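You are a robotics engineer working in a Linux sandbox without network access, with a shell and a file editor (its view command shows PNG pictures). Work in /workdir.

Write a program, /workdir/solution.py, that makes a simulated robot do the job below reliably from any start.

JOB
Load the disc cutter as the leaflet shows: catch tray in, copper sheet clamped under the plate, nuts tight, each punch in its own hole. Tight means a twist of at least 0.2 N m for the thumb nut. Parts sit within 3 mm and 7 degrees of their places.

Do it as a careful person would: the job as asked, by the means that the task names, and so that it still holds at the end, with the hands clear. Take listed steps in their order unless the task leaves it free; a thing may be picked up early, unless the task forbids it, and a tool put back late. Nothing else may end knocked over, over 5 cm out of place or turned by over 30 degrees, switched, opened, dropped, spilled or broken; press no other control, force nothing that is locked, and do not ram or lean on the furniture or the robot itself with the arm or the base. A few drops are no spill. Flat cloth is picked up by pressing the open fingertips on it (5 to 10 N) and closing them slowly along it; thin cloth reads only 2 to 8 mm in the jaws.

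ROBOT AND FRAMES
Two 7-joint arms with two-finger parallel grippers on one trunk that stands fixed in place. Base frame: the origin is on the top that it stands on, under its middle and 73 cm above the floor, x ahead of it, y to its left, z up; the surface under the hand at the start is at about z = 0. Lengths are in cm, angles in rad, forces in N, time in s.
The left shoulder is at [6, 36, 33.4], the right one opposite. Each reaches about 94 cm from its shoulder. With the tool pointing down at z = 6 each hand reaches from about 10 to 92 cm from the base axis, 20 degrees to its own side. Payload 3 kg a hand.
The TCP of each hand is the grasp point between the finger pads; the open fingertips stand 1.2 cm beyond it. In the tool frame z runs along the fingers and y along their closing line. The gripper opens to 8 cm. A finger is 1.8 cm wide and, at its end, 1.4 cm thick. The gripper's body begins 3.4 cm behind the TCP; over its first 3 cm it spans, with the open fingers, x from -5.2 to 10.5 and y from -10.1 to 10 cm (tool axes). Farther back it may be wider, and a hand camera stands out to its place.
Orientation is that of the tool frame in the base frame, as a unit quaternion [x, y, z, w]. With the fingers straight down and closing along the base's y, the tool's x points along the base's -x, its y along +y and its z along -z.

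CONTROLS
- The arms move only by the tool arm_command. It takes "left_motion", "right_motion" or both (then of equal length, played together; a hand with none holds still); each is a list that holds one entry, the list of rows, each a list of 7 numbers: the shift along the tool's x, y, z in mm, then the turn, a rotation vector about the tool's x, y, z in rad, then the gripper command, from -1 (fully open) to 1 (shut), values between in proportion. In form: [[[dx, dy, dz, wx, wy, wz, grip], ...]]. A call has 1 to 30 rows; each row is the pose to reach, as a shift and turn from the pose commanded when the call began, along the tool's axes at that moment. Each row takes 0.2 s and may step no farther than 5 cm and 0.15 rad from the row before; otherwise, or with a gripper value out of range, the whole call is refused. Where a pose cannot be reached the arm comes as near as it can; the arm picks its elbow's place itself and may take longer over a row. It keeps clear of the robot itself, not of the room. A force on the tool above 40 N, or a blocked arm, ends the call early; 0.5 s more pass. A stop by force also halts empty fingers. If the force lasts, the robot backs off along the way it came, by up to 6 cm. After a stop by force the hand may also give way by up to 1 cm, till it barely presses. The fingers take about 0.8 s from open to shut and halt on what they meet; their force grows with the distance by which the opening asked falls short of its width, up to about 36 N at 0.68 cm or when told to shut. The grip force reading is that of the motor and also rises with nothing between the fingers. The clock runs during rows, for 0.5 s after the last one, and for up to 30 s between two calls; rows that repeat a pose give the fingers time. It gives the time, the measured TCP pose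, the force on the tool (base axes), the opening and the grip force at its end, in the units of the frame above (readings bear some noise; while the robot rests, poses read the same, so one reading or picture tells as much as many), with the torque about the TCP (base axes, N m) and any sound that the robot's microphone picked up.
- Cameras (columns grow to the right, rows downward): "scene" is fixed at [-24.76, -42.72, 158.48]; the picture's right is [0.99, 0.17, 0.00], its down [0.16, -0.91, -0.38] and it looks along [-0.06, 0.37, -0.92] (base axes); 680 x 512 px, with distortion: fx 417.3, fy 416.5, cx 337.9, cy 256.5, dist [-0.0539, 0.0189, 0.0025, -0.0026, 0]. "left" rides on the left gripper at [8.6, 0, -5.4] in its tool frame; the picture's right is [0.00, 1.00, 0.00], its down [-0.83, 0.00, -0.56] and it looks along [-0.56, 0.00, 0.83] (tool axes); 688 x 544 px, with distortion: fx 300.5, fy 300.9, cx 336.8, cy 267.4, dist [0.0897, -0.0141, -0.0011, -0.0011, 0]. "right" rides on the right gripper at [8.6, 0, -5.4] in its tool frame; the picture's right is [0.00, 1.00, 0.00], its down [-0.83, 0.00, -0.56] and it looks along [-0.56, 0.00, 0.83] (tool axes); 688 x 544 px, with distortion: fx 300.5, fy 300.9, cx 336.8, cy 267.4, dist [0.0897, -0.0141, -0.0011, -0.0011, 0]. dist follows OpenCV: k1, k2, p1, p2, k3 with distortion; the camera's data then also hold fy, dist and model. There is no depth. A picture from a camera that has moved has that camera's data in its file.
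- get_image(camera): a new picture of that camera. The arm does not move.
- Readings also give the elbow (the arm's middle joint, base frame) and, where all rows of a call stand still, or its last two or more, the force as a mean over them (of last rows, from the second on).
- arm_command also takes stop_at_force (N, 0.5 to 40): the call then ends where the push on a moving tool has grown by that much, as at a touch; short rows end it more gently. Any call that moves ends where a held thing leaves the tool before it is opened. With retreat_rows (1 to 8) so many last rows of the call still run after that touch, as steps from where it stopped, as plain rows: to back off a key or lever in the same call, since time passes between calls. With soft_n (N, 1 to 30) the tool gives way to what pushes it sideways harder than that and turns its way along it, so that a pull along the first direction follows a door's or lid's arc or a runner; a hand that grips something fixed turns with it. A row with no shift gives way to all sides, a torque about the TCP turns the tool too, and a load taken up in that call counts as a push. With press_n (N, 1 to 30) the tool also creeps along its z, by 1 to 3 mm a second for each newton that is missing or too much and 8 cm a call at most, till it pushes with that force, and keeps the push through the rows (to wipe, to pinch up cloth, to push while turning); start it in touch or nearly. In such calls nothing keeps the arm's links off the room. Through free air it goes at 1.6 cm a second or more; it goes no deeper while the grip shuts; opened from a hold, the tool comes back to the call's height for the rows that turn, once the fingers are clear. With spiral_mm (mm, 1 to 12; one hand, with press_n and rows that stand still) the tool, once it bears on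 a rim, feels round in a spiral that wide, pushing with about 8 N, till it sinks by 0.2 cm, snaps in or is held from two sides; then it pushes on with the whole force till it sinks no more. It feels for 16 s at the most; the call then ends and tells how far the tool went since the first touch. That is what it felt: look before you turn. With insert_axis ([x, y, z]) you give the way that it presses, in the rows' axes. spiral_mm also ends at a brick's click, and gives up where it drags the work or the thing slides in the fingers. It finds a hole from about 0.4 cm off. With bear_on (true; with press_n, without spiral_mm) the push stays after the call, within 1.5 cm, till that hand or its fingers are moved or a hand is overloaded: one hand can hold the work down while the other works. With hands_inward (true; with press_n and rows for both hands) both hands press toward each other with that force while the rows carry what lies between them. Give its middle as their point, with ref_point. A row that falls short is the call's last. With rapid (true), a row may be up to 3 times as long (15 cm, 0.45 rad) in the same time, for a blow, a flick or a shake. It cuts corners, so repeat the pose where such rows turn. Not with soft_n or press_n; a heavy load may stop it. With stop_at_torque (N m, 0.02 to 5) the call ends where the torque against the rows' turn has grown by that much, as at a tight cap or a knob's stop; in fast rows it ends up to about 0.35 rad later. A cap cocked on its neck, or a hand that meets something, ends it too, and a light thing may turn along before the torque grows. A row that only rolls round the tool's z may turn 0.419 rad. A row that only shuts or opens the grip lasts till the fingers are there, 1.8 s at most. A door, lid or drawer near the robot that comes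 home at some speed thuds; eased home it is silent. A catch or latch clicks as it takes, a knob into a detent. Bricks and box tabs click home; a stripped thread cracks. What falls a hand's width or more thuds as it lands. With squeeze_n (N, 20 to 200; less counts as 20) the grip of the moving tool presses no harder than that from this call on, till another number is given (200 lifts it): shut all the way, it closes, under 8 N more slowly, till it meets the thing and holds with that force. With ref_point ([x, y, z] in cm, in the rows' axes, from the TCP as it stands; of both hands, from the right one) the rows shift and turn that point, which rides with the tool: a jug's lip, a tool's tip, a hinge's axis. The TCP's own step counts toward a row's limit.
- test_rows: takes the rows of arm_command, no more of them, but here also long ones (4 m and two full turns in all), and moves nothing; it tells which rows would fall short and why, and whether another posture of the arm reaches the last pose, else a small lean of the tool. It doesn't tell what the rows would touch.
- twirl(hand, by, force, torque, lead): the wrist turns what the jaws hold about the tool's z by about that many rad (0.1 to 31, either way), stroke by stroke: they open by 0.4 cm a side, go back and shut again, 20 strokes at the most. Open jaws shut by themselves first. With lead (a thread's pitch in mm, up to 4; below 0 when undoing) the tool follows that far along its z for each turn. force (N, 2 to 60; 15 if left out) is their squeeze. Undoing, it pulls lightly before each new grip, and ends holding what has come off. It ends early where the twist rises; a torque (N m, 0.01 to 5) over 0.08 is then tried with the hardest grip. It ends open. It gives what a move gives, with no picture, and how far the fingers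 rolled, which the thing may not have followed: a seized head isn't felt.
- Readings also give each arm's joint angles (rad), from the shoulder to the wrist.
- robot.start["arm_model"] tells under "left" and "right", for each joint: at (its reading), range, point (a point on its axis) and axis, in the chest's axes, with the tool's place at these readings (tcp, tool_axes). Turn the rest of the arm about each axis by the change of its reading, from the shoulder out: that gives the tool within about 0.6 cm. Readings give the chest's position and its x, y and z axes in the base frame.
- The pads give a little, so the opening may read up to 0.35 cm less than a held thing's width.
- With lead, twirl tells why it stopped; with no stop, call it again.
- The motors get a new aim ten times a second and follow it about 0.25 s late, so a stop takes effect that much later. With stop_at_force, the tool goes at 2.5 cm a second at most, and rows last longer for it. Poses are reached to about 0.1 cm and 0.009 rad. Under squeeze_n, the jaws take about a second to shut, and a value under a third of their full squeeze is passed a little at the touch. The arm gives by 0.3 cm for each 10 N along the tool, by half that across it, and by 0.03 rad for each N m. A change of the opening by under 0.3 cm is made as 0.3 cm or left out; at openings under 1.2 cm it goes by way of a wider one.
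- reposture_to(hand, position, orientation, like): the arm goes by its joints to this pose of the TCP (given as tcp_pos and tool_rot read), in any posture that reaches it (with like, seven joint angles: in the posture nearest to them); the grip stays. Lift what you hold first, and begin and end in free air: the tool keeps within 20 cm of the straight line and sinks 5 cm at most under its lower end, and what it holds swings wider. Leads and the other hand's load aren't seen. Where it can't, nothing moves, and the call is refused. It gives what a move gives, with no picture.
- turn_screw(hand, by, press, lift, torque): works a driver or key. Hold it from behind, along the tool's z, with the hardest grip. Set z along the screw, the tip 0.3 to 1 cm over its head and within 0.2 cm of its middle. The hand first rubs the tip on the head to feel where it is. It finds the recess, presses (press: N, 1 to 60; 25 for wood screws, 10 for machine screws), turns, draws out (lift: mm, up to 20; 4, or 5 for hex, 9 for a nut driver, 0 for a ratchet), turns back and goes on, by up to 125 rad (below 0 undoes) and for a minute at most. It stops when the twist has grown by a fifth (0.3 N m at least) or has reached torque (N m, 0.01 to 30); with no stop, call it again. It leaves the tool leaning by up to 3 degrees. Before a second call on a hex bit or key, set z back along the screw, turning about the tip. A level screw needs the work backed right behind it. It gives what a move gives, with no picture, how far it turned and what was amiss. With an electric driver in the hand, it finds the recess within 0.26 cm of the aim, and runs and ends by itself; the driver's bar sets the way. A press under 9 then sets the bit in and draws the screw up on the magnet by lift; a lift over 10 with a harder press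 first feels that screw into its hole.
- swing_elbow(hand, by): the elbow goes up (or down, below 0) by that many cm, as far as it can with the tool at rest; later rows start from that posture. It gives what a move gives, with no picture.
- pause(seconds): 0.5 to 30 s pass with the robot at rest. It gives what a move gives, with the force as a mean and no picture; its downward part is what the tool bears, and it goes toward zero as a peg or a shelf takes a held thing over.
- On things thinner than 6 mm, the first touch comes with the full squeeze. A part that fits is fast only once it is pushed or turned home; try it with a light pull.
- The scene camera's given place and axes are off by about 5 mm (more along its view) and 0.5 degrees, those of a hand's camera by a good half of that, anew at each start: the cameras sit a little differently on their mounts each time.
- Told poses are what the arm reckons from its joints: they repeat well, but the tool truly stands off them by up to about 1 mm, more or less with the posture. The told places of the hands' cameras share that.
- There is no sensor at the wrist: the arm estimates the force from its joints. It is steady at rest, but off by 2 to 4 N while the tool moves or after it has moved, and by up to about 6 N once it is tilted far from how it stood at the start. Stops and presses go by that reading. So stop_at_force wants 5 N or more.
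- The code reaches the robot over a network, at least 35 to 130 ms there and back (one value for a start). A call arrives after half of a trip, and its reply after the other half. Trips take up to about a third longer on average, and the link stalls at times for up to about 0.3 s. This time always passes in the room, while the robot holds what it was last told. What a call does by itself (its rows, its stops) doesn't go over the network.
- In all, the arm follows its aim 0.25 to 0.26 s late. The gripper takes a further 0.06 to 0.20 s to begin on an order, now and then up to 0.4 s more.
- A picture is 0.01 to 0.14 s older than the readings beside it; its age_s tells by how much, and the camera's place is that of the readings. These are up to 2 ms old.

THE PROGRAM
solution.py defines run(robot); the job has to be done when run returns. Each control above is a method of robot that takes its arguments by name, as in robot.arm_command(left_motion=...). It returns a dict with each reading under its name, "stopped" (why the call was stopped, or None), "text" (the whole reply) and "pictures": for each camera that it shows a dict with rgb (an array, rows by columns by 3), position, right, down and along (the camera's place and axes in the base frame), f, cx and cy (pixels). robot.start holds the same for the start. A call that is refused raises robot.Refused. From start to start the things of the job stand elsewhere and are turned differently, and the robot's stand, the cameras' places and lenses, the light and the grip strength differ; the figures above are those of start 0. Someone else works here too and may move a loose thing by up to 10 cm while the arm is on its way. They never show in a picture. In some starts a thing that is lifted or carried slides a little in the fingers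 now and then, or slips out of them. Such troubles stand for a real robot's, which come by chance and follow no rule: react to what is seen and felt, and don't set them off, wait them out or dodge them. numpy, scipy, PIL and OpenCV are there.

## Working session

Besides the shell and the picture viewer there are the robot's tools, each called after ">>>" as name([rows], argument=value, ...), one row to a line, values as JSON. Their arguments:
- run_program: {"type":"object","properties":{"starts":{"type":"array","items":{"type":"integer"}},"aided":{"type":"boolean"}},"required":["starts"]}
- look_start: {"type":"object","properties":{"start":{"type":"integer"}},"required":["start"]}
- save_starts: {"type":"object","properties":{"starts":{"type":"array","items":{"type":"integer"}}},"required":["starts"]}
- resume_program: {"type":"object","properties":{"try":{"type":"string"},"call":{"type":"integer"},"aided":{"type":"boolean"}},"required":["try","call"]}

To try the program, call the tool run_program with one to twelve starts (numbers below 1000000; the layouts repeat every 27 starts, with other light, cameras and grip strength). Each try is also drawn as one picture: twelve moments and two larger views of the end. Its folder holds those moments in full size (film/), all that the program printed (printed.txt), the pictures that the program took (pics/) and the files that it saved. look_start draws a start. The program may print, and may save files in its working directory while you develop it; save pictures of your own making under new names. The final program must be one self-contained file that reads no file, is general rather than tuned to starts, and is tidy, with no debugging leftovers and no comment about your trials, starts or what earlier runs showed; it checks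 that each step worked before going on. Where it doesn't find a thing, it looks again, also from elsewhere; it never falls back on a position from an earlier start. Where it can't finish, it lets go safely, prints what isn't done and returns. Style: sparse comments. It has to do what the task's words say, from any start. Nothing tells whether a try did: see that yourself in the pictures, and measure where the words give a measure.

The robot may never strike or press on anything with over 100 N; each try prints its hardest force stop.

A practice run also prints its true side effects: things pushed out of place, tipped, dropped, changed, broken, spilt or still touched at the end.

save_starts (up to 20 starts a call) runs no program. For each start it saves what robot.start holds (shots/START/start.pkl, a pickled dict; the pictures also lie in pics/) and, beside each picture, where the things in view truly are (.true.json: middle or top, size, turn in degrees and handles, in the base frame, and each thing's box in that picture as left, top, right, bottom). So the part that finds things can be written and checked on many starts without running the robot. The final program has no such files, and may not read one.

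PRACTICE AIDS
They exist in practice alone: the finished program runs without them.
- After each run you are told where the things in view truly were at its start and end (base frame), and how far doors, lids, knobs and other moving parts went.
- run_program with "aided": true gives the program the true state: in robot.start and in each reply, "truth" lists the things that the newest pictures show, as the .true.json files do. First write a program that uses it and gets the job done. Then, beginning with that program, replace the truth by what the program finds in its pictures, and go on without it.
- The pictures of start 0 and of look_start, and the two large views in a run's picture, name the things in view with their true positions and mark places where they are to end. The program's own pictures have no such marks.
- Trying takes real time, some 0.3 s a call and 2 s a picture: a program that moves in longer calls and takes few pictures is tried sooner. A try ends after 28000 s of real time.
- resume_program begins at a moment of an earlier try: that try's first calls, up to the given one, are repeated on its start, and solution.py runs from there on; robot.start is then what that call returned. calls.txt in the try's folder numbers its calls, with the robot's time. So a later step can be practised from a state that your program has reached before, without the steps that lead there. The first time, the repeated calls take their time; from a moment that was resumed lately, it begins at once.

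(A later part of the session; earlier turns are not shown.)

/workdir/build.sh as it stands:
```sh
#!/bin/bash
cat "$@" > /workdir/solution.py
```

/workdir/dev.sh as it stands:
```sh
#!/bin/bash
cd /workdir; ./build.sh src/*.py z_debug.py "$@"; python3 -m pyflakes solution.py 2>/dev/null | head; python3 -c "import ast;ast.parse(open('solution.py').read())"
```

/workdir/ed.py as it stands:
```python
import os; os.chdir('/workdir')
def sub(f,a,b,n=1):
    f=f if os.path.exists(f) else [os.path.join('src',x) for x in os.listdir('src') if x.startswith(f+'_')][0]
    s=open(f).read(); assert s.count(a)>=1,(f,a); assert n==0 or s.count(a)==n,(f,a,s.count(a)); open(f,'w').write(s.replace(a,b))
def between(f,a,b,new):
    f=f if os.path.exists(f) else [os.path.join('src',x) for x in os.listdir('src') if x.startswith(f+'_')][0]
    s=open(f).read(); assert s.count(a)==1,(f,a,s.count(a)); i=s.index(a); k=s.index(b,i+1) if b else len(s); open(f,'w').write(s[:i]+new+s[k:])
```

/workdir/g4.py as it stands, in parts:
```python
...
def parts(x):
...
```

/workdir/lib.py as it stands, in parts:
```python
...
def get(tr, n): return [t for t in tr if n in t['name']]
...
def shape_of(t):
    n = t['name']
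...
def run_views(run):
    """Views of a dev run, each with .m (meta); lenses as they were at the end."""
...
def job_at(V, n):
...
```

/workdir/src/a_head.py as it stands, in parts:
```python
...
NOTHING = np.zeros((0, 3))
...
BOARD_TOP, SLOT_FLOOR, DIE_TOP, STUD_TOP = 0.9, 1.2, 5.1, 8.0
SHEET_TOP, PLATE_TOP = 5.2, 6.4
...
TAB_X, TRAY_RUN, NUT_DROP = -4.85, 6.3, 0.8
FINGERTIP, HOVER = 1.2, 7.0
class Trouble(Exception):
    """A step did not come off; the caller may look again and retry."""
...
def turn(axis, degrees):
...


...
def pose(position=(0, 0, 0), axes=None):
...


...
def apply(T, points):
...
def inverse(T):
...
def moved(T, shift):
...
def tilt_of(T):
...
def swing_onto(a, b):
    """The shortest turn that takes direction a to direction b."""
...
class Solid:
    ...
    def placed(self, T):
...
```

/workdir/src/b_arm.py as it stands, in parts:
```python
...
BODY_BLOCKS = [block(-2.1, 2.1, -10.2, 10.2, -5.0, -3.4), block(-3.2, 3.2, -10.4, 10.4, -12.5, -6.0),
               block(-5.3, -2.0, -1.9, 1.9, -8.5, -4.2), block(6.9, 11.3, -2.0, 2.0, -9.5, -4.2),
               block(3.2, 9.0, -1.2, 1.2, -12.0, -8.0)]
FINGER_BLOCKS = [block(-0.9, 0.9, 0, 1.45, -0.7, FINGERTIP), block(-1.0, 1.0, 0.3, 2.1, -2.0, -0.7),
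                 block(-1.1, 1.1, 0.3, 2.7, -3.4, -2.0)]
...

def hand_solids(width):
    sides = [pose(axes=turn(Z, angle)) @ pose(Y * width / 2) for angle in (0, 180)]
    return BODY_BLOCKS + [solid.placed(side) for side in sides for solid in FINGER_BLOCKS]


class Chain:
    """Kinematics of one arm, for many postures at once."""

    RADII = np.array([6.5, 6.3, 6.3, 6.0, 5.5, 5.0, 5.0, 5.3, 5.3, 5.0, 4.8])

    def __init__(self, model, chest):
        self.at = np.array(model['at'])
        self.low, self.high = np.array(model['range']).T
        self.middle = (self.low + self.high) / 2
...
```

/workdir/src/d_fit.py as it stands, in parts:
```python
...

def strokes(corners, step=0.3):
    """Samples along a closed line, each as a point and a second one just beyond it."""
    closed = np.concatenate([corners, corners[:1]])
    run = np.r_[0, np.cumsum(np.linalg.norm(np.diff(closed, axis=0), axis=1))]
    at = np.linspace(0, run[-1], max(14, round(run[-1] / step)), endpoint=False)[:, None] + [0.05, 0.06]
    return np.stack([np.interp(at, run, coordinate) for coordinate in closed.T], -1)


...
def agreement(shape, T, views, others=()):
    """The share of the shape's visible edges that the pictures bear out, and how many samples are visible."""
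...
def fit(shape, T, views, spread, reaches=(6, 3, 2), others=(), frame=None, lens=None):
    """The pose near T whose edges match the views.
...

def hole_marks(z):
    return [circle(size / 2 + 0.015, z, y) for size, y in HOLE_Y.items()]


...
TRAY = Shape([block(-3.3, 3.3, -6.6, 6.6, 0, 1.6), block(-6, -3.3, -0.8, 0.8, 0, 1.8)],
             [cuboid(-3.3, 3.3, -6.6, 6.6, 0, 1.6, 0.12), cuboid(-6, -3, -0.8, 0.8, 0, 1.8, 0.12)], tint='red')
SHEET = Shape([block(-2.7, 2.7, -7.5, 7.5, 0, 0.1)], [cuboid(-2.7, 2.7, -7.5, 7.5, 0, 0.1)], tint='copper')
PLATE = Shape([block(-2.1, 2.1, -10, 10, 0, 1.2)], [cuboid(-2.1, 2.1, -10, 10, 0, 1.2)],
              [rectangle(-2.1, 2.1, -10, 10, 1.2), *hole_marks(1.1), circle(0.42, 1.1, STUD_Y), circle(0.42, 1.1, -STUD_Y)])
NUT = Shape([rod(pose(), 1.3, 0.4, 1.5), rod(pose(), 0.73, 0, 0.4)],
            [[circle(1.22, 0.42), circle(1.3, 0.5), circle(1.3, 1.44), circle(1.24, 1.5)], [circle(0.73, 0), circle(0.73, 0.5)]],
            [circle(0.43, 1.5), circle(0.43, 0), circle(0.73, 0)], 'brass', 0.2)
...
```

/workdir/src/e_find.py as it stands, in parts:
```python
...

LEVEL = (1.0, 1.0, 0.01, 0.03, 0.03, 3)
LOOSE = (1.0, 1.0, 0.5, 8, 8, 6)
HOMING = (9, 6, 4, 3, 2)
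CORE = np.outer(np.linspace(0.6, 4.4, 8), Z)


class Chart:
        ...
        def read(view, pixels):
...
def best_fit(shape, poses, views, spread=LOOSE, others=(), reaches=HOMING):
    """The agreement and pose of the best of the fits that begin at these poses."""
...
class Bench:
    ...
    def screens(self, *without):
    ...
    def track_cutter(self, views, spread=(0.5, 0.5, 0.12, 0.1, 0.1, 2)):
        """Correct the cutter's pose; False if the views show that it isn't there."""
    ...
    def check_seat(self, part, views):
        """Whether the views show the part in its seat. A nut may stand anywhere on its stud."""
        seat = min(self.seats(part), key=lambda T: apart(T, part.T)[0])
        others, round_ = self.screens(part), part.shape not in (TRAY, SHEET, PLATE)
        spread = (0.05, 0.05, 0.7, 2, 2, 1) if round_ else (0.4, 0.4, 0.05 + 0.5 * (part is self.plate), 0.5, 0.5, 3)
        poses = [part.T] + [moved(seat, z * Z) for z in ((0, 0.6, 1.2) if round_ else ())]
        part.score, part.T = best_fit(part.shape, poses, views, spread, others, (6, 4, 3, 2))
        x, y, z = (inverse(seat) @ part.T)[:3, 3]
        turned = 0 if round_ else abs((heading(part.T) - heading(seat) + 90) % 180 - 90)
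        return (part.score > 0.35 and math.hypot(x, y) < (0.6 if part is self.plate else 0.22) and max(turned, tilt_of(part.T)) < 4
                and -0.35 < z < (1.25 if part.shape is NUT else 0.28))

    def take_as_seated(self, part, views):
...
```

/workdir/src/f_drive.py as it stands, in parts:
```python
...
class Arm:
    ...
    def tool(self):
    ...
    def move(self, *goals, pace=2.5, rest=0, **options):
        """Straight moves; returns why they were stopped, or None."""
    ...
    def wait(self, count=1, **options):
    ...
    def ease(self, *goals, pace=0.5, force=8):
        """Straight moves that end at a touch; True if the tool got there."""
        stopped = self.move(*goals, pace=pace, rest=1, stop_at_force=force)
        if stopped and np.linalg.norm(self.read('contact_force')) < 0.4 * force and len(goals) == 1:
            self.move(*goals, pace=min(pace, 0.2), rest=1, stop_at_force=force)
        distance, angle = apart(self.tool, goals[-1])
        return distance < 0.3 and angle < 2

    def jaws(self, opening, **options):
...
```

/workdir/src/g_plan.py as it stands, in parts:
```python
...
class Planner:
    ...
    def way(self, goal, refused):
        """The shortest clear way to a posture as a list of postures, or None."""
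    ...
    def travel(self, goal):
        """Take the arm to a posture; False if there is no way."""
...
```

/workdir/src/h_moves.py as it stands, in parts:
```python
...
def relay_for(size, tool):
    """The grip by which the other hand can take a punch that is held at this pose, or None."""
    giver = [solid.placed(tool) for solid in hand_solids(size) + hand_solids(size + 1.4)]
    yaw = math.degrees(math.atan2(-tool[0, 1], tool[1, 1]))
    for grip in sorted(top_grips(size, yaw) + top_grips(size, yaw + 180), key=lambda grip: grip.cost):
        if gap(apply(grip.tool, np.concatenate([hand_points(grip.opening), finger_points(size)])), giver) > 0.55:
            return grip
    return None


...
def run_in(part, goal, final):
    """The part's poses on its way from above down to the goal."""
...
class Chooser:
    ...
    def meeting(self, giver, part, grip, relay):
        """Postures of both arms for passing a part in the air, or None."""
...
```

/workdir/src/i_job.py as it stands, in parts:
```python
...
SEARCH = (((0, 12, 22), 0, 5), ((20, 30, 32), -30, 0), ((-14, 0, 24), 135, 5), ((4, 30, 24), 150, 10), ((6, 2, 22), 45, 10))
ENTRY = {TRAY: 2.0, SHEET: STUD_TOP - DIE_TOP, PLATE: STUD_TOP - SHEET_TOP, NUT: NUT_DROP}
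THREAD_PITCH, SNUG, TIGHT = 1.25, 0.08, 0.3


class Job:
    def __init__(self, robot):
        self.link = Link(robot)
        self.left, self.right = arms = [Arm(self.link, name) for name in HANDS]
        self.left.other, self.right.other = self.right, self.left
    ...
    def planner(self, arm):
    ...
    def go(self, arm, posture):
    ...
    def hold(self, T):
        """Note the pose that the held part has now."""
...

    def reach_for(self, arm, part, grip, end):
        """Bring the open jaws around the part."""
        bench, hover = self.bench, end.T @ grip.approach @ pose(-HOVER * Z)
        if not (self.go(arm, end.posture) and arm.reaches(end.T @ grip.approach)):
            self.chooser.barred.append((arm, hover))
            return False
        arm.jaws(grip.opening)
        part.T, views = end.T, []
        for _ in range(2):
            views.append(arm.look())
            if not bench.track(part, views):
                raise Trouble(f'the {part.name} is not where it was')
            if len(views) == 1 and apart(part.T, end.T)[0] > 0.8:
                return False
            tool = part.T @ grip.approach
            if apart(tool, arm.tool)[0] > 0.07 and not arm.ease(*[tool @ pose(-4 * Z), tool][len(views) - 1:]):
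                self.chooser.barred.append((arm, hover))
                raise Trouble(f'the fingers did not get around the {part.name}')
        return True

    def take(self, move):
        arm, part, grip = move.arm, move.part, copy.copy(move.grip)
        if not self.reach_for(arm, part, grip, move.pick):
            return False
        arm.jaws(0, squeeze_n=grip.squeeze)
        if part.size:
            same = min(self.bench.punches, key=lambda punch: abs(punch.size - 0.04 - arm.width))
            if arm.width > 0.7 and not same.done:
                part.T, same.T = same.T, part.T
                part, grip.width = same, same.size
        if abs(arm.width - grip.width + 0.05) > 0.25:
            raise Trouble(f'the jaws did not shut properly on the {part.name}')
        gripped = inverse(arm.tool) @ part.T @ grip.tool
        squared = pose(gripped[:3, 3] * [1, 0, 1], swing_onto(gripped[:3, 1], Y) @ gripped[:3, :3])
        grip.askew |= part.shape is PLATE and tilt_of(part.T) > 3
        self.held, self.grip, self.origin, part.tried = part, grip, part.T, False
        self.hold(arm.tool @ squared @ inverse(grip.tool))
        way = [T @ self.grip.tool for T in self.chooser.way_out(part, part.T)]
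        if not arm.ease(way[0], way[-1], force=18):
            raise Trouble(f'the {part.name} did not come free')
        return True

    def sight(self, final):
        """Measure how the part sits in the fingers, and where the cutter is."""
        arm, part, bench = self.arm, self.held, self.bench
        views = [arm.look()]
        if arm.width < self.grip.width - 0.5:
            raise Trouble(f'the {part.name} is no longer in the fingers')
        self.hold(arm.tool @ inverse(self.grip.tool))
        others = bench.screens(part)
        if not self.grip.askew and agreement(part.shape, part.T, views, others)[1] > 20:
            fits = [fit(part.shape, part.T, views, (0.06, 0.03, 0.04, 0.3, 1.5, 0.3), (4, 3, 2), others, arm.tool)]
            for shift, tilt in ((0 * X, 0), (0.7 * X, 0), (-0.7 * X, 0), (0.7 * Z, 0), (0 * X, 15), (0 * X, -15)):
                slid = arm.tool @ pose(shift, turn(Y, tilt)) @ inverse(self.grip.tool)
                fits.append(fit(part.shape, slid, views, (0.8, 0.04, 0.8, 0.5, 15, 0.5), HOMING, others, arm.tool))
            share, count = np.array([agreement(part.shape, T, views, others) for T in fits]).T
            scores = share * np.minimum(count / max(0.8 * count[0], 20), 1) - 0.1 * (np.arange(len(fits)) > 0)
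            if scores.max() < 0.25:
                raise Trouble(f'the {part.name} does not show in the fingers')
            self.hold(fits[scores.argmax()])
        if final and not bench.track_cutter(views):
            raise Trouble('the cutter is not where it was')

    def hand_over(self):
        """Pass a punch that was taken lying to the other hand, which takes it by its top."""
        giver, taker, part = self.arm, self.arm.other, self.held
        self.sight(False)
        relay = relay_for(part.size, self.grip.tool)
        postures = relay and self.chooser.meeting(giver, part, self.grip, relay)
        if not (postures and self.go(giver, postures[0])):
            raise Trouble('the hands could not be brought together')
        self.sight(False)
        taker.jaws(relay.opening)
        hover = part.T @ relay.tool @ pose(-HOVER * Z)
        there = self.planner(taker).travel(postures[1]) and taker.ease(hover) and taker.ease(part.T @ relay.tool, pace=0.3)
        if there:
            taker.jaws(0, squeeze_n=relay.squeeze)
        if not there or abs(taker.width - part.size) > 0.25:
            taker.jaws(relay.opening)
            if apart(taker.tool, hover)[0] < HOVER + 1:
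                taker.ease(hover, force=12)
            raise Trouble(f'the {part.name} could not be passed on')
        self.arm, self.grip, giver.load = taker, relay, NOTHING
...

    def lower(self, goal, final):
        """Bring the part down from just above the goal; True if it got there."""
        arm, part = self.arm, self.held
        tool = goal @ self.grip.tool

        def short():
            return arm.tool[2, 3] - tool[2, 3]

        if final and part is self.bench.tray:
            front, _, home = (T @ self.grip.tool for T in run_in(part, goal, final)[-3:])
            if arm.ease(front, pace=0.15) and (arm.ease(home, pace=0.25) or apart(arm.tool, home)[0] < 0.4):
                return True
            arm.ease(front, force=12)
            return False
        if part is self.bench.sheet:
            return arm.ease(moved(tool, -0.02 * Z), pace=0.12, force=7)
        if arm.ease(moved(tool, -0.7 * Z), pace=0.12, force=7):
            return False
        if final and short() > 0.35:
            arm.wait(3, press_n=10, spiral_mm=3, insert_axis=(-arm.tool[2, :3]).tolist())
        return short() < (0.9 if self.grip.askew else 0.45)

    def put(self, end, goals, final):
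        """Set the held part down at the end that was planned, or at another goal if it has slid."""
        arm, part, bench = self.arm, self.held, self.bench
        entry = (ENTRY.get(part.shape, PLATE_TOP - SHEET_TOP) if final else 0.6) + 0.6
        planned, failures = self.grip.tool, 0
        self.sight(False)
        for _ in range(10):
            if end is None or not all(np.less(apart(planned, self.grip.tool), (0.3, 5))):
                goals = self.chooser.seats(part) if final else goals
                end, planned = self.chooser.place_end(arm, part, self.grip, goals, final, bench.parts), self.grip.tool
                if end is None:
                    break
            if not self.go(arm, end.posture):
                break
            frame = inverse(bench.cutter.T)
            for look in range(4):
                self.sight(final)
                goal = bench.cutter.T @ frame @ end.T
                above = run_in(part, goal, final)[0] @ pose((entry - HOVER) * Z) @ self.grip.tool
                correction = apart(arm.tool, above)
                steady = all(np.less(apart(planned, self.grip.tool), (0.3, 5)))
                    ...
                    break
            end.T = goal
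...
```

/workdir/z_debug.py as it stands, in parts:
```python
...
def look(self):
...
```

View /workdir/v.png

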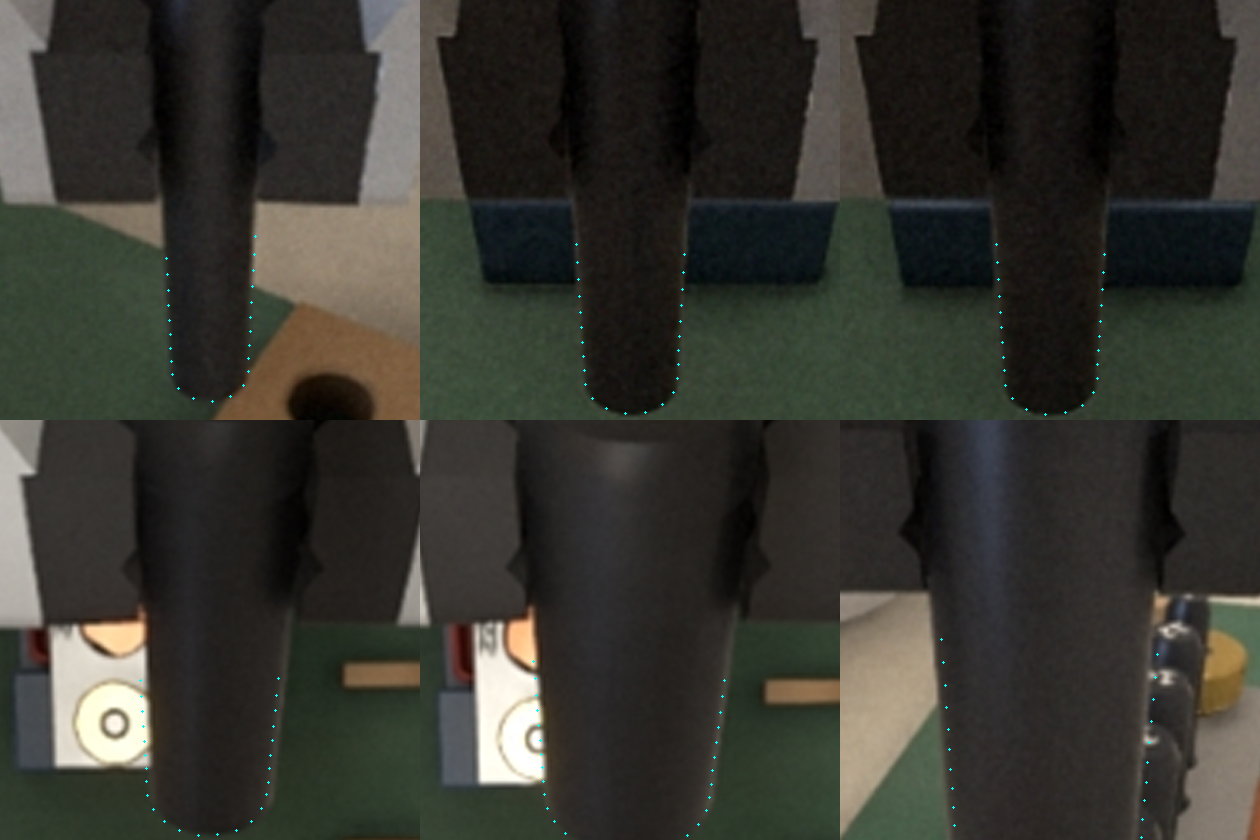

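```bash
cd /workdir && python3 - <<'EOF'
from ed import *
sub('f','''        stopped = self.move(*goals, pace=pace, rest=1, stop_at_force=force)
        if stopped and np.linalg.norm(self.read('contact_force')) < 0.4 * force and len(goals) == 1:
''','''        before = self.read('contact_force')
        stopped = self.move(*goals, pace=pace, rest=1, stop_at_force=force)
        if stopped and np.linalg.norm(self.read('contact_force') - before) < 0.5 * force and len(goals) == 1:
''')
sub('e','''        return (part.score > 0.35 and math.hypot(x, y) < (0.6 if part is self.plate else 0.22) and max(turned, tilt_of(part.T)) < 4
                and -0.35 < z < (1.25 if part.shape is NUT else 0.28))
''','''        return (part.score > (0.35 if round_ else 0.48) and max(turned, tilt_of(part.T)) < 4
                and math.hypot(x, y) < (0.6 if part is self.plate else 0.22) and -0.35 < z < (1.25 if part.shape is NUT else 0.28))
''')
sub('d','''def hole_marks(z):''','''def fit_in_jaws(shape, T, view, others):
    """The agreement and pose of a thing that was held at T: it is still there, has sunk, or has slid some other way."""
    frame = view.tool @ pose(axes=swing_onto(Z, -view.tool[2, :3] * [1, 0, 1]))
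    trials = [(0, pose(), (0.06, 0.03, 0.04, 0.3, 1.5, 0.3), (4, 3, 2))]
    trials += [(0.1, pose(z * Z), (0.08, 0.03, 0.8, 0.3, 1.5, 0.3), HOMING) for z in (0, 0.7, 1.5)]
    trials += [(0.25, pose(x * X, turn(Y, tilt)), (0.8, 0.04, 0.8, 0.5, 15, 0.5), HOMING)
               for x, tilt in ((0, 0), (0.7, 0), (-0.7, 0), (0, 15), (0, -15))]
    fits = [fit(shape, frame @ slide @ inverse(frame) @ T, [view], spread, reaches, others, frame) for _, slide, spread, reaches in trials]
    share, count = np.array([agreement(shape, T, [view], others) for T in fits]).T
    scores = share * np.minimum(count / max(0.8 * count[0], 20), 1)
    best = np.argmax(scores - [trial[0] for trial in trials])
    return scores[best], fits[best]


def hole_marks(z):''')
sub('e','''LEVEL = (1.0, 1.0, 0.01, 0.03, 0.03, 3)
LOOSE = (1.0, 1.0, 0.5, 8, 8, 6)
HOMING = (9, 6, 4, 3, 2)
''','')
sub('d','''def strokes(corners''','''LEVEL = (1.0, 1.0, 0.01, 0.03, 0.03, 3)
LOOSE = (1.0, 1.0, 0.5, 8, 8, 6)
HOMING = (9, 6, 4, 3, 2)


def strokes(corners''')
between('b','def hand_solids(width):','class Chain','''def finger_solids(tool, width):
    sides = [tool @ pose(axes=turn(Z, angle)) @ pose(Y * width / 2) for angle in (0, 180)]
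    return [solid.placed(side) for side in sides for solid in FINGER_BLOCKS]


''')
sub('h','''    giver = [solid.placed(tool) for solid in hand_solids(size) + hand_solids(size + 1.4)]
''','''    giver = [solid.placed(tool) for solid in BODY_BLOCKS] + finger_solids(tool, size) + finger_solids(tool, size + 1.4)
''')
sub('i','''    def reach_for(self''','''    def grasp(self, arm, part, grip):
        """Note that the jaws have shut on the part, which draws it square between them."""
        gripped = inverse(arm.tool) @ part.T @ grip.tool
        squared = pose(gripped[:3, 3] * [1, 0, 1], swing_onto(gripped[:3, 1], Y) @ gripped[:3, :3])
        self.arm, self.held, self.grip = arm, part, grip
        self.hold(arm.tool @ squared @ inverse(grip.tool))

    def reach_for(self''')
between('i','''        gripped = inverse(arm.tool) @ part.T @ grip.tool
        squared = pose(gripped[:3, 3] * [1, 0, 1], swing_onto(gripped[:3, 1], Y) @ gripped[:3, :3])
        grip.askew''','''        way = [T @''','''        grip.askew |= part.shape is PLATE and tilt_of(part.T) > 3
        self.origin, part.tried = part.T, False
        self.grasp(arm, part, grip)
''')
between('i','''    def sight(self, final):''','''    def lower(self''','''    def sight(self, final):
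        """Measure how the part sits in the fingers, and where the cutter is."""
        arm, part, bench = self.arm, self.held, self.bench
        view = arm.look()
        if arm.width < self.grip.width - 0.5:
            raise Trouble(f'the {part.name} is no longer in the fingers')
        self.hold(arm.tool @ inverse(self.grip.tool))
        others = bench.screens(part)
        if not self.grip.askew and agreement(part.shape, part.T, [view], others)[1] > 20:
            score, T = fit_in_jaws(part.shape, part.T, view, others)
            if score < 0.25:
                raise Trouble(f'the {part.name} does not show in the fingers')
            self.hold(T)
        if final and not bench.track_cutter([view]):
            raise Trouble('the cutter is not where it was')
        return view

    def hand_over(self):
        """Pass a punch that was taken lying to the other hand, which takes it by its top."""
        giver, taker, part = self.arm, self.arm.other, self.held
        self.sight(False)
        relay = relay_for(part.size, self.grip.tool)
        postures = relay and self.chooser.meeting(giver, part, self.grip, relay)
        if not (postures and self.go(giver, postures[0]) and self.planner(taker).travel(postures[1])):
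            raise Trouble('the hands could not be brought together')
        taker.jaws(relay.opening)
        views = [self.sight(False), taker.look()]
        score, T = best_fit(part.shape, [part.T], views, (0.4, 0.4, 0.4, 4, 4, 4), finger_solids(giver.tool, giver.width))
        if score > 0.35:
            self.hold(T)
        hover = part.T @ relay.tool @ pose(-HOVER * Z)
        there = taker.ease(hover) and taker.ease(part.T @ relay.tool, pace=0.3)
        if there:
            taker.jaws(0, squeeze_n=relay.squeeze)
        if not there or abs(taker.width - part.size) > 0.17:
            taker.jaws(relay.opening)
            taker.ease(hover, force=12)
            raise Trouble(f'the {part.name} could not be passed on')
        self.grasp(taker, part, relay)
        giver.load = NOTHING
        giver.jaws(part.size + 1.2)
        giver.ease(giver.tool @ pose(-HOVER * Z), force=12)

''')
between('i','''        if arm.ease(moved(tool, -0.7 * Z), pace=0.12, force=7):''','''        return short() < (0.9''','''        for force in (7, 10, 14):
            if arm.ease(moved(tool, -0.7 * Z), pace=0.12, force=force):
                return False
            if not final or short() < 0.35:
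                break
            if short() > entry_of(part) - 0.3:
                arm.wait(3, press_n=10, spiral_mm=3, insert_axis=(-arm.tool[2, :3]).tolist())
                break
''')
sub('i','''ENTRY = {TRAY: 2.0, SHEET: STUD_TOP - DIE_TOP, PLATE: STUD_TOP - SHEET_TOP, NUT: NUT_DROP}
THREAD_PITCH, SNUG, TIGHT = 1.25, 0.08, 0.3
''','''THREAD_PITCH, SNUG, TIGHT = 1.25, 0.08, 0.3


def entry_of(part):
    """How far above its seat a part may first touch the cutter."""
    return {TRAY: 2.0, SHEET: STUD_TOP - DIE_TOP, PLATE: STUD_TOP - SHEET_TOP, NUT: NUT_DROP}.get(part.shape, PLATE_TOP - SHEET_TOP)
''')
sub('i','(ENTRY.get(part.shape, PLATE_TOP - SHEET_TOP) if final else 0.6)','(entry_of(part) if final else 0.6)')
sub('i','''            if not self.go(arm, end.posture):
                break
            frame =''','''            if not self.go(arm, end.posture):
                self.chooser.barred.append((arm, run_in(part, end.T, final)[0] @ planned))
                end = None
                continue
            frame =''')
EOF
grep -n hand_solids src/*.py z_debug.py lib.py; ./dev.sh; cat > t.py <<'EOF'
exec(open('lib.py').read())
for r in ('024_start7','024_start13','024_start1'):
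    V=run_views(r)
    for n,m in V.meta.items():
        if m['tag']!='sight' or m['held'] is None: continue
        j=job_at(V,n); b=j.bench; part=b.parts[m['held']]; v=V[n]; T0=v.tool@inverse(m['grip']); part.T=T0; others=b.screens(part)
        ts=[t for t in m['truth'] if shape_of(t) is part.shape]
        if not ts: continue
        mid=lambda T: apply(T,part.shape.middle)
        t=min(ts,key=lambda t: np.linalg.norm(mid(T0)-t['centre']))
        s,T=fit_in_jaws(part.shape,T0,v,others)
        e=lambda T:(v.tool[:3,:3].T@(mid(T)-t['centre'])).round(2).tolist()
        if np.linalg.norm(mid(T)-mid(T0))>0.15 or s<0.5: print(r[4:],n,part.name[:8],f'e{e(T0)} -> {s:.2f} e{e(T)} tilt {tilt_of(T0):.0f}/{tilt_of(T):.0f}/{t["tilt"]} w{v.width}')
EOF
python3 t.py
```

```text
start7 346 14 mm pu e[-0.83, -0.02, 0.48] -> 0.32 e[-0.79, -0.05, 0.52] tilt 45/46/53 w1.32
start7 355 14 mm pu e[-0.95, -0.04, -1.16] -> 0.44 e[0.34, -0.05, -1.49] tilt 61/61/53 w1.16
start7 378 14 mm pu e[0.2, 0.17, -8.53] -> 0.02 e[0.22, 0.16, -8.53] tilt 0/0/90 w0.0
start13 450 16 mm pu e[0.46, 0.09, -1.58] -> 0.95 e[0.04, 0.14, 0.06] tilt 0/0/0 w1.48
start13 517 22 mm pu e[-0.01, -0.07, 0.0] -> 0.25 e[-0.06, -0.03, -0.02] tilt 0/1/0 w2.19
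start1 970 16 mm pu e[0.06, -0.03, -0.13] -> 0.67 e[0.32, -0.11, -0.36] tilt 47/42/47 w1.59
start1 975 16 mm pu e[0.27, -0.04, -0.31] -> 0.89 e[-0.33, 0.09, 0.15] tilt 0/8/4 w1.59
start1 1050 22 mm pu e[0.21, -0.08, -0.28] -> 0.74 e[-0.35, 0.04, 0.09] tilt 3/6/1 w2.16
start1 1054 22 mm pu e[-0.35, -0.01, 0.15] -> 0.25 e[-0.36, -0.04, 0.14] tilt 0/0/5 w2.16
```

```bash
cd /workdir && python3 - <<'EOF'
from ed import *
sub('i','''            if score < 0.25:
                raise Trouble(f'the {part.name} does not show''','''            if score < 0.12:
                raise Trouble(f'the {part.name} does not show''')
EOF
./dev.sh; cat > lg.sh <<'EOF'
#!/bin/bash
# lg.sh RUN [pattern-to-drop] : compact log
cat /workdir/runs/$1/log.txt | sed -E 's/^\[([0-9]+) ([0-9]+)s cpu[0-9]+\]/\1/; s/ mm punch//; s/truetilt/tt/g; s/stop arm_command .\x27(stop_at_force|press_n)\x27: ([0-9]+)./\1 \2/; s/stop_at_force/stop/; s/\(the readings.*\| tcp/| tcp/; s/\[\x27stops so far[^]]*\]//; s/ \[\]$//; s/thumb //; s/guide //; s/copper //; s/catch //; s/, /,/g' | cut -c1-${W:-165}
EOF
chmod +x lg.sh
```

```text
(no output)
```

>>> run_program(starts=[0,5,11,10], aided=true)

```text
start 0: the program ran to its end; ended at 1142 s after 478 calls; force stops 1, the hardest at 40 N; side effects: none; picture: runs/025_start0/film.png
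truly, at the start (base frame, cm): catch tray middle [22.2, -18.0, 1.8], turned -165.0 degrees; copper sheet middle [24.0, 24.1, 2.2], turned -90.0 degrees; guide plate middle [16.0, 3.1, 1.1], turned -94.0 degrees; ten millimetre punch middle [38.6, 24.1, 3.5], turned -90.0 degrees; fourteen millimetre punch middle [39.5, 3.5, 3.5], turned -20.0 degrees; sixteen millimetre punch middle [44.2, 10.2, 2.6], turned 72.0 degrees; nineteen millimetre punch middle [42.2, -18.2, 3.5], turned -152.0 degrees; twenty-two millimetre punch middle [36.2, 40.9, 2.6], turned -88.0 degrees; thumb nut middle [11.8, 18.3, 0.8], turned -135.0 degrees; thumb nut middle [33.9, 31.9, 1.7], turned -133.0 degrees; leaflet middle [57.0, 5.2, 13.3], turned -89.0 degrees; green work board middle [30.6, 4.1, 1.2], turned -90.0 degrees; disc cutter base middle [28.6, 4.1, 4.5], turned -90.0 degrees; blue cloth middle [40.1, -41.9, 1.6], its own corners [[44.8, -51.9, 0.5], [39.6, -42.2, 0.1], [31.0, -30.8, 0.1], [46.8, -43.8, 0.1]], 26% lying open
truly, at the end (base frame, cm): catch tray middle [27.1, 4.1, 2.2], turned -90.0 degrees; copper sheet middle [28.6, 4.0, 5.2], turned -90.0 degrees; guide plate middle [28.6, 4.1, 5.8], turned -90.0 degrees; ten millimetre punch middle [28.5, 10.0, 7.8], turned -135.0 degrees; twelve millimetre punch middle [28.6, 8.2, 7.8], turned -90.0 degrees; fourteen millimetre punch middle [28.6, 6.2, 7.8], turned -33.0 degrees; sixteen millimetre punch middle [28.6, 4.0, 7.8], turned 146.0 degrees; nineteen millimetre punch middle [28.6, 1.5, 7.8], turned -137.0 degrees; twenty-two millimetre punch middle [28.6, -1.2, 7.8], turned -146.0 degrees; thumb nut middle [28.6, 12.7, 7.2], turned 145.0 degrees; thumb nut middle [28.6, -4.5, 7.2], turned -153.0 degrees
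Trouble: the guide plate did not come free.
The disc cutter is loaded.
478 calls 107 pictures 1141.7 s, cpu 64

start 5: the program ran to its end; ended at 1295 s after 440 calls; force stops 0; side effects: none; picture: runs/025_start5/film.png
truly, at the start (base frame, cm): catch tray middle [18.2, -6.2, 1.3], turned -60.0 degrees; copper sheet middle [29.0, 29.1, 2.2], turned -90.0 degrees; guide plate middle [44.4, 7.0, 2.3], turned -80.0 degrees; ten millimetre punch middle [43.6, 29.1, 3.5], turned -90.0 degrees; fourteen millimetre punch middle [25.3, -17.1, 3.5], turned 45.0 degrees; sixteen millimetre punch middle [50.2, 25.8, 0.8], turned 91.0 degrees; nineteen millimetre punch middle [30.6, -10.2, 3.5], turned 126.0 degrees; twenty-two millimetre punch middle [15.8, 14.2, 2.6], turned 131.0 degrees; thumb nut middle [49.0, 35.1, 1.3], turned -87.0 degrees; leaflet middle [62.3, 10.2, 13.3], turned -93.0 degrees; blue cloth middle [45.1, -36.8, 1.6], its own corners [[49.8, -46.9, 0.5], [44.6, -37.2, 0.1], [36.0, -25.8, 0.1], [51.8, -38.8, 0.1]], 26% lying open; disc cutter base middle [33.6, 9.1, 4.5], turned -90.0 degrees; green work board middle [35.6, 9.1, 1.2], turned -90.0 degrees
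truly, at the end (base frame, cm): catch tray middle [32.3, 9.1, 2.2], turned -90.0 degrees; copper sheet middle [33.7, 9.1, 5.2], turned -90.0 degrees; guide plate middle [33.6, 9.1, 5.8], turned -90.0 degrees; ten millimetre punch middle [33.6, 15.0, 7.8], turned -121.0 degrees; twelve millimetre punch middle [33.6, 13.2, 7.8], turned -90.0 degrees; fourteen millimetre punch middle [33.7, 11.2, 7.8], turned 75.0 degrees; sixteen millimetre punch middle [33.7, 9.0, 7.8], turned -165.0 degrees; nineteen millimetre punch middle [33.7, 6.5, 7.8], turned 125.0 degrees; twenty-two millimetre punch middle [33.7, 3.7, 7.8], turned 89.0 degrees; thumb nut middle [33.6, 17.7, 7.2], turned -101.0 degrees; thumb nut middle [33.6, 0.5, 7.2], turned 43.0 degrees
The disc cutter is loaded.
440 calls 94 pictures 1294.8 s, cpu 47

start 11: the program ran to its end; ended at 1293 s after 594 calls; force stops 0; side effects: none; picture: runs/025_start11/film.png
truly, at the start (base frame, cm): catch tray middle [24.0, -10.3, 1.8], turned -164.0 degrees; copper sheet middle [29.0, 29.1, 2.2], turned -90.0 degrees; guide plate middle [41.8, 11.0, 2.1], turned 89.0 degrees; ten millimetre punch middle [43.6, 29.1, 3.5], turned -90.0 degrees; twelve millimetre punch middle [43.6, -6.3, 3.5], turned -90.0 degrees; fourteen millimetre punch middle [37.5, -4.5, 3.5], turned 163.0 degrees; sixteen millimetre punch middle [49.3, 21.9, 2.6], turned -87.0 degrees; nineteen millimetre punch middle [38.6, -8.9, 3.5], turned 10.0 degrees; twenty-two millimetre punch middle [18.2, 19.8, 2.6], turned -64.0 degrees; thumb nut middle [53.5, 35.8, 0.8], turned -173.0 degrees; leaflet middle [62.4, 8.1, 13.3], turned -87.0 degrees; disc cutter base middle [33.6, 9.1, 4.5], turned -90.0 degrees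; green work board middle [35.6, 9.1, 1.2], turned -90.0 degrees
truly, at the end (base frame, cm): catch tray middle [32.2, 9.0, 2.2], turned -90.0 degrees; copper sheet middle [33.6, 9.2, 5.2], turned -90.0 degrees; guide plate middle [33.6, 9.0, 5.8], turned -90.0 degrees; ten millimetre punch middle [33.7, 14.9, 7.8], turned -120.0 degrees; twelve millimetre punch middle [33.6, 13.1, 7.8], turned -90.0 degrees; fourteen millimetre punch middle [33.6, 11.1, 7.8], turned 164.0 degrees; sixteen millimetre punch middle [33.6, 8.9, 7.8], turned -14.0 degrees; nineteen millimetre punch middle [33.7, 6.5, 7.8], turned 11.0 degrees; twenty-two millimetre punch middle [33.6, 3.7, 7.8], turned -107.0 degrees; thumb nut middle [33.6, 0.5, 7.2], turned 103.0 degrees; thumb nut middle [33.6, 17.7, 7.2], turned -82.0 degrees
Trouble: the copper sheet has shifted.
The disc cutter is loaded.
594 calls 129 pictures 1293.5 s, cpu 78

start 10: the program ran to its end; ended at 1020 s after 431 calls; force stops 0; side effects: none; picture: runs/025_start10/film.png
truly, at the start (base frame, cm): catch tray middle [19.7, 6.7, 1.5], turned 21.0 degrees; copper sheet middle [29.0, 24.1, 2.2], turned -90.0 degrees; guide plate middle [44.1, 4.1, 2.3], turned -90.0 degrees; ten millimetre punch middle [43.6, 24.1, 3.5], turned -90.0 degrees; twelve millimetre punch middle [43.6, -11.3, 3.5], turned -90.0 degrees; sixteen millimetre punch middle [20.9, 19.2, 2.6], turned -137.0 degrees; nineteen millimetre punch middle [18.1, -12.4, 2.6], turned -49.0 degrees; twenty-two millimetre punch middle [13.6, 19.7, 2.6], turned -10.0 degrees; thumb nut middle [22.8, 25.8, 1.1], turned 17.0 degrees; thumb nut middle [38.5, 36.8, 0.8], turned -133.0 degrees; leaflet middle [60.8, 4.4,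 13.3], turned -94.0 degrees; green work board middle [35.6, 4.1, 1.2], turned -90.0 degrees; disc cutter base middle [33.6, 4.1, 4.5], turned -90.0 degrees; blue cloth middle [45.1, -41.8, 1.6], its own corners [[49.8, -51.9, 0.5], [44.6, -42.2, 0.1], [36.0, -30.8, 0.1], [51.8, -43.8, 0.1]], 26% lying open
truly, at the end (base frame, cm): catch tray middle [32.1, 4.1, 2.2], turned -90.0 degrees; copper sheet middle [33.6, 4.1, 5.2], turned -90.0 degrees; guide plate middle [33.5, 4.1, 5.8], turned -90.0 degrees; ten millimetre punch middle [33.5, 10.0, 7.8], turned -120.0 degrees; twelve millimetre punch middle [33.5, 8.2, 7.8], turned -120.0 degrees; fourteen millimetre punch middle [33.5, 6.2, 7.8], turned 106.0 degrees; sixteen millimetre punch middle [33.6, 4.0, 7.8], turned 179.0 degrees; nineteen millimetre punch middle [33.6, 1.6, 7.8], turned -50.0 degrees; twenty-two millimetre punch middle [33.6, -1.2, 7.8], turned -38.0 degrees; thumb nut middle [33.5, 12.7, 7.2], turned -149.0 degrees; thumb nut middle [33.5, -4.5, 7.2], turned 110.0 degrees
The disc cutter is loaded.
431 calls 90 pictures 1020.0 s, cpu 51
```

```bash
cd /workdir; ls -l --time-style=full-iso runs/025_*/log.txt | awk '{print $7,$9}'; ./lg.sh 025_start0 | grep -A14 -m1 "MOVE plate"; ./lg.sh 025_start0 | grep -B3 -A3 "passed its limit"; echo; ./lg.sh 025_start11 | grep -B22 -A22 "TROUBLE" | grep -v "^[0-9]*     "
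```

```text
16:13:40.691708681 runs/025_start0/log.txt
16:11:03.590381444 runs/025_start10/log.txt
16:17:36.511635075 runs/025_start11/log.txt
16:22:23.694406302 runs/025_start5/log.txt
49 MOVE plate left aside[25.0,34.5,0.2] cost 2.9+1.0+2.0 pick yaw 86 lean -0 ASKEW place yaw -0 lean 0 grip [0.88,0.0,1.21]
54   track plate at[-12.6,-0.9,1.0] tilt 11 s0.85 ERR[0.04,0.12,-0.18] tt 13 dyaw -0.3
55   stop 8 | row 16 (left hand): the force on the tool passed its limit at 40 N | tcp [-11.9,-0.89,1.97] F [-0.3,-0.1,0.7] w 6.5 
57   track plate at[-12.6,-0.9,1.1] tilt 13 s0.75 ERR[0.06,0.06,-0.06] tt 13 dyaw -0.2
60 TROUBLE the plate did not come free
63   sight plate at[-11.8,-1.1,9.9] tilt 6 s0.75 ERR[0.02,0.15,-0.03] tt 6 dyaw -0.1 change [0.0,-0.0,-0.0] 0.0 w 4.2 | cutter 
67   sight plate at[25.0,34.4,7.7] tilt 0 s0.75 ERR[0.12,0.05,-0.04] tt 1 dyaw -0.2 change [0.0,0.0,0.0] 0.0 w 4.2 | cutter 
70   sight plate at[25.0,34.4,1.8] tilt 0 s0.75 ERR[0.03,-0.07,-0.08] tt 1 dyaw 0.3 change [0.0,0.0,0.0] -0.0 w 4.2 | cutter 
72   stop 7 | row 14 (left hand): touch | tcp [24.98,34.48,1.45] F [-0.5,-0.9,-4.7] w 4.2 
73   stop 7 | row 4 (left hand): touch | tcp [24.98,34.48,1.44] F [0.2,-0.5,-4.9] w 4.2 
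73   lower True short [0.02,0.0,-0.08] F [0.2,-0.5,-4.9]
120 SURVEY cutter base at[0.0,0.0,4.5] tilt 0 s0.00 ERR[0.06,0.03,-0.09] tt 0 dyaw -0.1 leaflet [18.9,0.9]
120     tray at[-6.5,-22.2,1.8] tilt 0 s0.69 ERR[-0.04,-0.11,-0.1] tt 0 dyaw -0.3
120     sheet at[-4.6,20.1,2.2] tilt 0 s0.89 ERR[0.05,0.07,-0.13] tt 0 dyaw -0.1
120     plate at[25.0,34.5,0.7] tilt 0 s0.77 ERR[0.01,-0.02,-0.01] tt 0 dyaw -0.3
49     22 at[7.7,36.9,2.7] tilt 0 s0.71 ERR[0.08,0.06,-0.0] tt 0
49 MOVE plate left aside[25.0,34.5,0.2] cost 2.9+1.0+2.0 pick yaw 86 lean -0 ASKEW place yaw -0 lean 0 grip [0.88,0.0,1.21]
54   track plate at[-12.6,-0.9,1.0] tilt 11 s0.85 ERR[0.04,0.12,-0.18] tt 13 dyaw -0.3
55   stop 8 | row 16 (left hand): the force on the tool passed its limit at 40 N | tcp [-11.9,-0.89,1.97] F [-0.3,-0.1,0.7] w 6.5 
57   track plate at[-12.6,-0.9,1.1] tilt 13 s0.75 ERR[0.06,0.06,-0.06] tt 13 dyaw -0.2
60 TROUBLE the plate did not come free
63   sight plate at[-11.8,-1.1,9.9] tilt 6 s0.75 ERR[0.02,0.15,-0.03] tt 6 dyaw -0.1 change [0.0,-0.0,-0.0] 0.0 w 4.2 | cutter 

113 MOVE plate left aside[10.5,-0.0,1.7] cost 3.5+2.7+3.0 pick yaw -91 lean -1 ASKEW place yaw -90 lean 0 grip [-0.4,0.0,1.44]
119   track plate at[8.1,1.8,2.1] tilt 13 s0.85 ERR[-0.05,-0.17,-0.02] tt 13 dyaw 0.2
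122   track plate at[8.1,1.8,2.2] tilt 13 s0.91 ERR[-0.04,-0.16,0.01] tt 13 dyaw 0.2
126   sight plate at[8.3,1.8,9.1] tilt 1 s0.91 ERR[0.04,-0.2,-0.04] tt 13 dyaw -0.3 change [0.0,-0.0,-0.0] 0.0 w 4.35 | cutter 
129   sight plate at[10.5,0.0,9.3] tilt 0 s0.91 ERR[-0.0,-0.25,-0.02] tt 13 dyaw -0.2 change [0.0,-0.0,-0.0] -0.0 w 4.35 | cutter 
132   sight plate at[10.5,-0.0,3.5] tilt 0 s0.91 ERR[0.05,-0.18,-0.08] tt 13 dyaw -0.2 change [-0.0,0.0,-0.0] 0.0 w 4.35 | cutter 
134   stop 7 | row 9 (left hand): touch | tcp [10.48,0.01,3.6] F [-1.3,-0.4,-5.7] w 4.35 ['head pan,tilt: [0.367,1.124]']
135   stop 7 | row 4 (left hand): touch | tcp [10.47,0.03,3.59] F [-0.9,0.0,-4.3] w 4.35 ['head pan,tilt: [0.367,1.124]']
135   lower True short [-0.03,0.04,0.42] F [-0.9,0.0,-4.3]
139   track plate at[10.6,0.1,2.3] tilt 0 s0.97 ERR[-0.07,-0.11,-0.02] tt 0 dyaw 0.0
139   -> not done plate at[10.6,0.1,2.3] tilt 0 s0.97 ERR[-0.07,-0.11,-0.02] tt 0 dyaw 0.0
139 MOVE plate right final cost 0.1+0.0+2.9 pick yaw 90 lean -0  place yaw -90 lean 0 grip [0.0,0.0,1.45]
145   track plate at[10.7,0.1,2.4] tilt 0 s0.94 ERR[0.05,-0.06,0.06] tt 0 dyaw -0.1
148   track plate at[10.7,0.1,2.4] tilt 0 s0.88 ERR[0.04,-0.04,0.03] tt 0 dyaw -0.2
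152   sight plate at[10.7,0.1,9.3] tilt 0 s0.88 ERR[0.14,-0.03,-0.03] tt 0 dyaw -0.2 change [-0.02,-0.01,0.02] -0.2 w 4.2 | cutter 
157   sight plate at[0.1,-0.2,12.8] tilt 0 s0.88 ERR[0.15,-0.08,-0.04] tt 0 dyaw -0.1 change [-0.12,0.05,-0.01] -0.2 w 4.2 | cutter [0.09,-0.05,-0.05] tt 0 dyaw -0.0
160   sight plate at[0.0,0.0,9.2] tilt 0 s0.88 ERR[0.05,-0.16,-0.02] tt 0 dyaw -0.1 change [-0.0,-0.04,-0.03] -0.0 w 4.2 | cutter [0.09,-0.05,-0.05] tt 0 dyaw -0.0
162   stop 7 | row 7 (right hand): touch | tcp [0.02,0.2,9.39] F [1.2,-0.4,-4.5] w 4.2 ['head pan,tilt: [0.367,1.124]']
163   stop 7 | row 23 (right hand): touch | tcp [0.07,0.19,6.8] F [0.2,0.0,-3.8] w 4.2 ['head pan,tilt: [0.367,1.124]']
163   lower True short [0.0,-0.0,0.07] F [0.2,0.0,-3.8]
170   seat True plate at[0.1,0.1,5.9] tilt 0 s0.91 ERR[0.1,-0.08,0.01] tt 0 dyaw 0.0 rel [0.03,0.06,5.25]
170   seat False sheet at[-0.1,-0.1,5.2] tilt 0 s0.94 ERR[0.05,-0.09,-0.03] tt 0 dyaw 0.2 rel [-0.16,-0.22,5.15]
170 TROUBLE the sheet has shifted
227   seat False sheet at[-0.2,-0.2,5.2] tilt 1 s0.43 ERR[-0.05,-0.18,-0.03] tt 0 dyaw 0.4 rel [-0.16,-0.18,5.12]
235 SURVEY cutter base at[0.0,0.0,4.5] tilt 0 s0.00 ERR[0.01,-0.11,-0.05] tt 0 dyaw 0.3 leaflet [19.3,-1.5]
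235 MOVE plate right aside[10.5,0.0,1.7] cost 0.1+2.6+0.1 pick yaw 90 lean -0  place yaw 90 lean -0 grip [0.0,0.0,1.45]
241   track plate at[0.1,0.1,5.9] tilt 0 s0.94 ERR[0.1,-0.11,0.05] tt 0 dyaw -0.0
244   track plate at[0.1,0.1,5.9] tilt 0 s0.81 ERR[0.1,-0.1,0.04] tt 0 dyaw -0.0
249   sight plate at[0.1,0.0,12.9] tilt 0 s0.81 ERR[0.12,-0.09,0.01] tt 0 dyaw -0.1 change [0.09,0.01,0.01] 0.1 w 4.2 | cutter 
252   sight plate at[10.5,-0.0,9.2] tilt 1 s0.81 ERR[0.1,-0.03,0.03] tt 0 dyaw 0.0 change [-0.05,-0.0,0.01] -0.2 w 4.2 | cutter 
255   sight plate at[10.5,-0.1,3.5] tilt 0 s0.81 ERR[0.08,-0.08,0.06] tt 0 dyaw 0.1 change [0.07,-0.01,-0.03] 0.3 w 4.2 | cutter 
257   stop 7 | row 14 (right hand): touch | tcp [10.5,0.08,3.3] F [-0.8,-0.1,-2.8] w 4.2 ['head pan,tilt: [0.367,1.124]']
258   stop 7 | row 4 (right hand): touch | tcp [10.54,0.08,3.28] F [-0.8,1.6,-3.3] w 4.2 ['head pan,tilt: [0.367,1.124]']
258   lower True short [0.03,-0.01,0.13] F [-0.8,1.6,-3.3]
262   track plate at[10.6,-0.0,2.4] tilt 0 s0.94 ERR[0.06,-0.12,0.04] tt 0 dyaw 0.1
```

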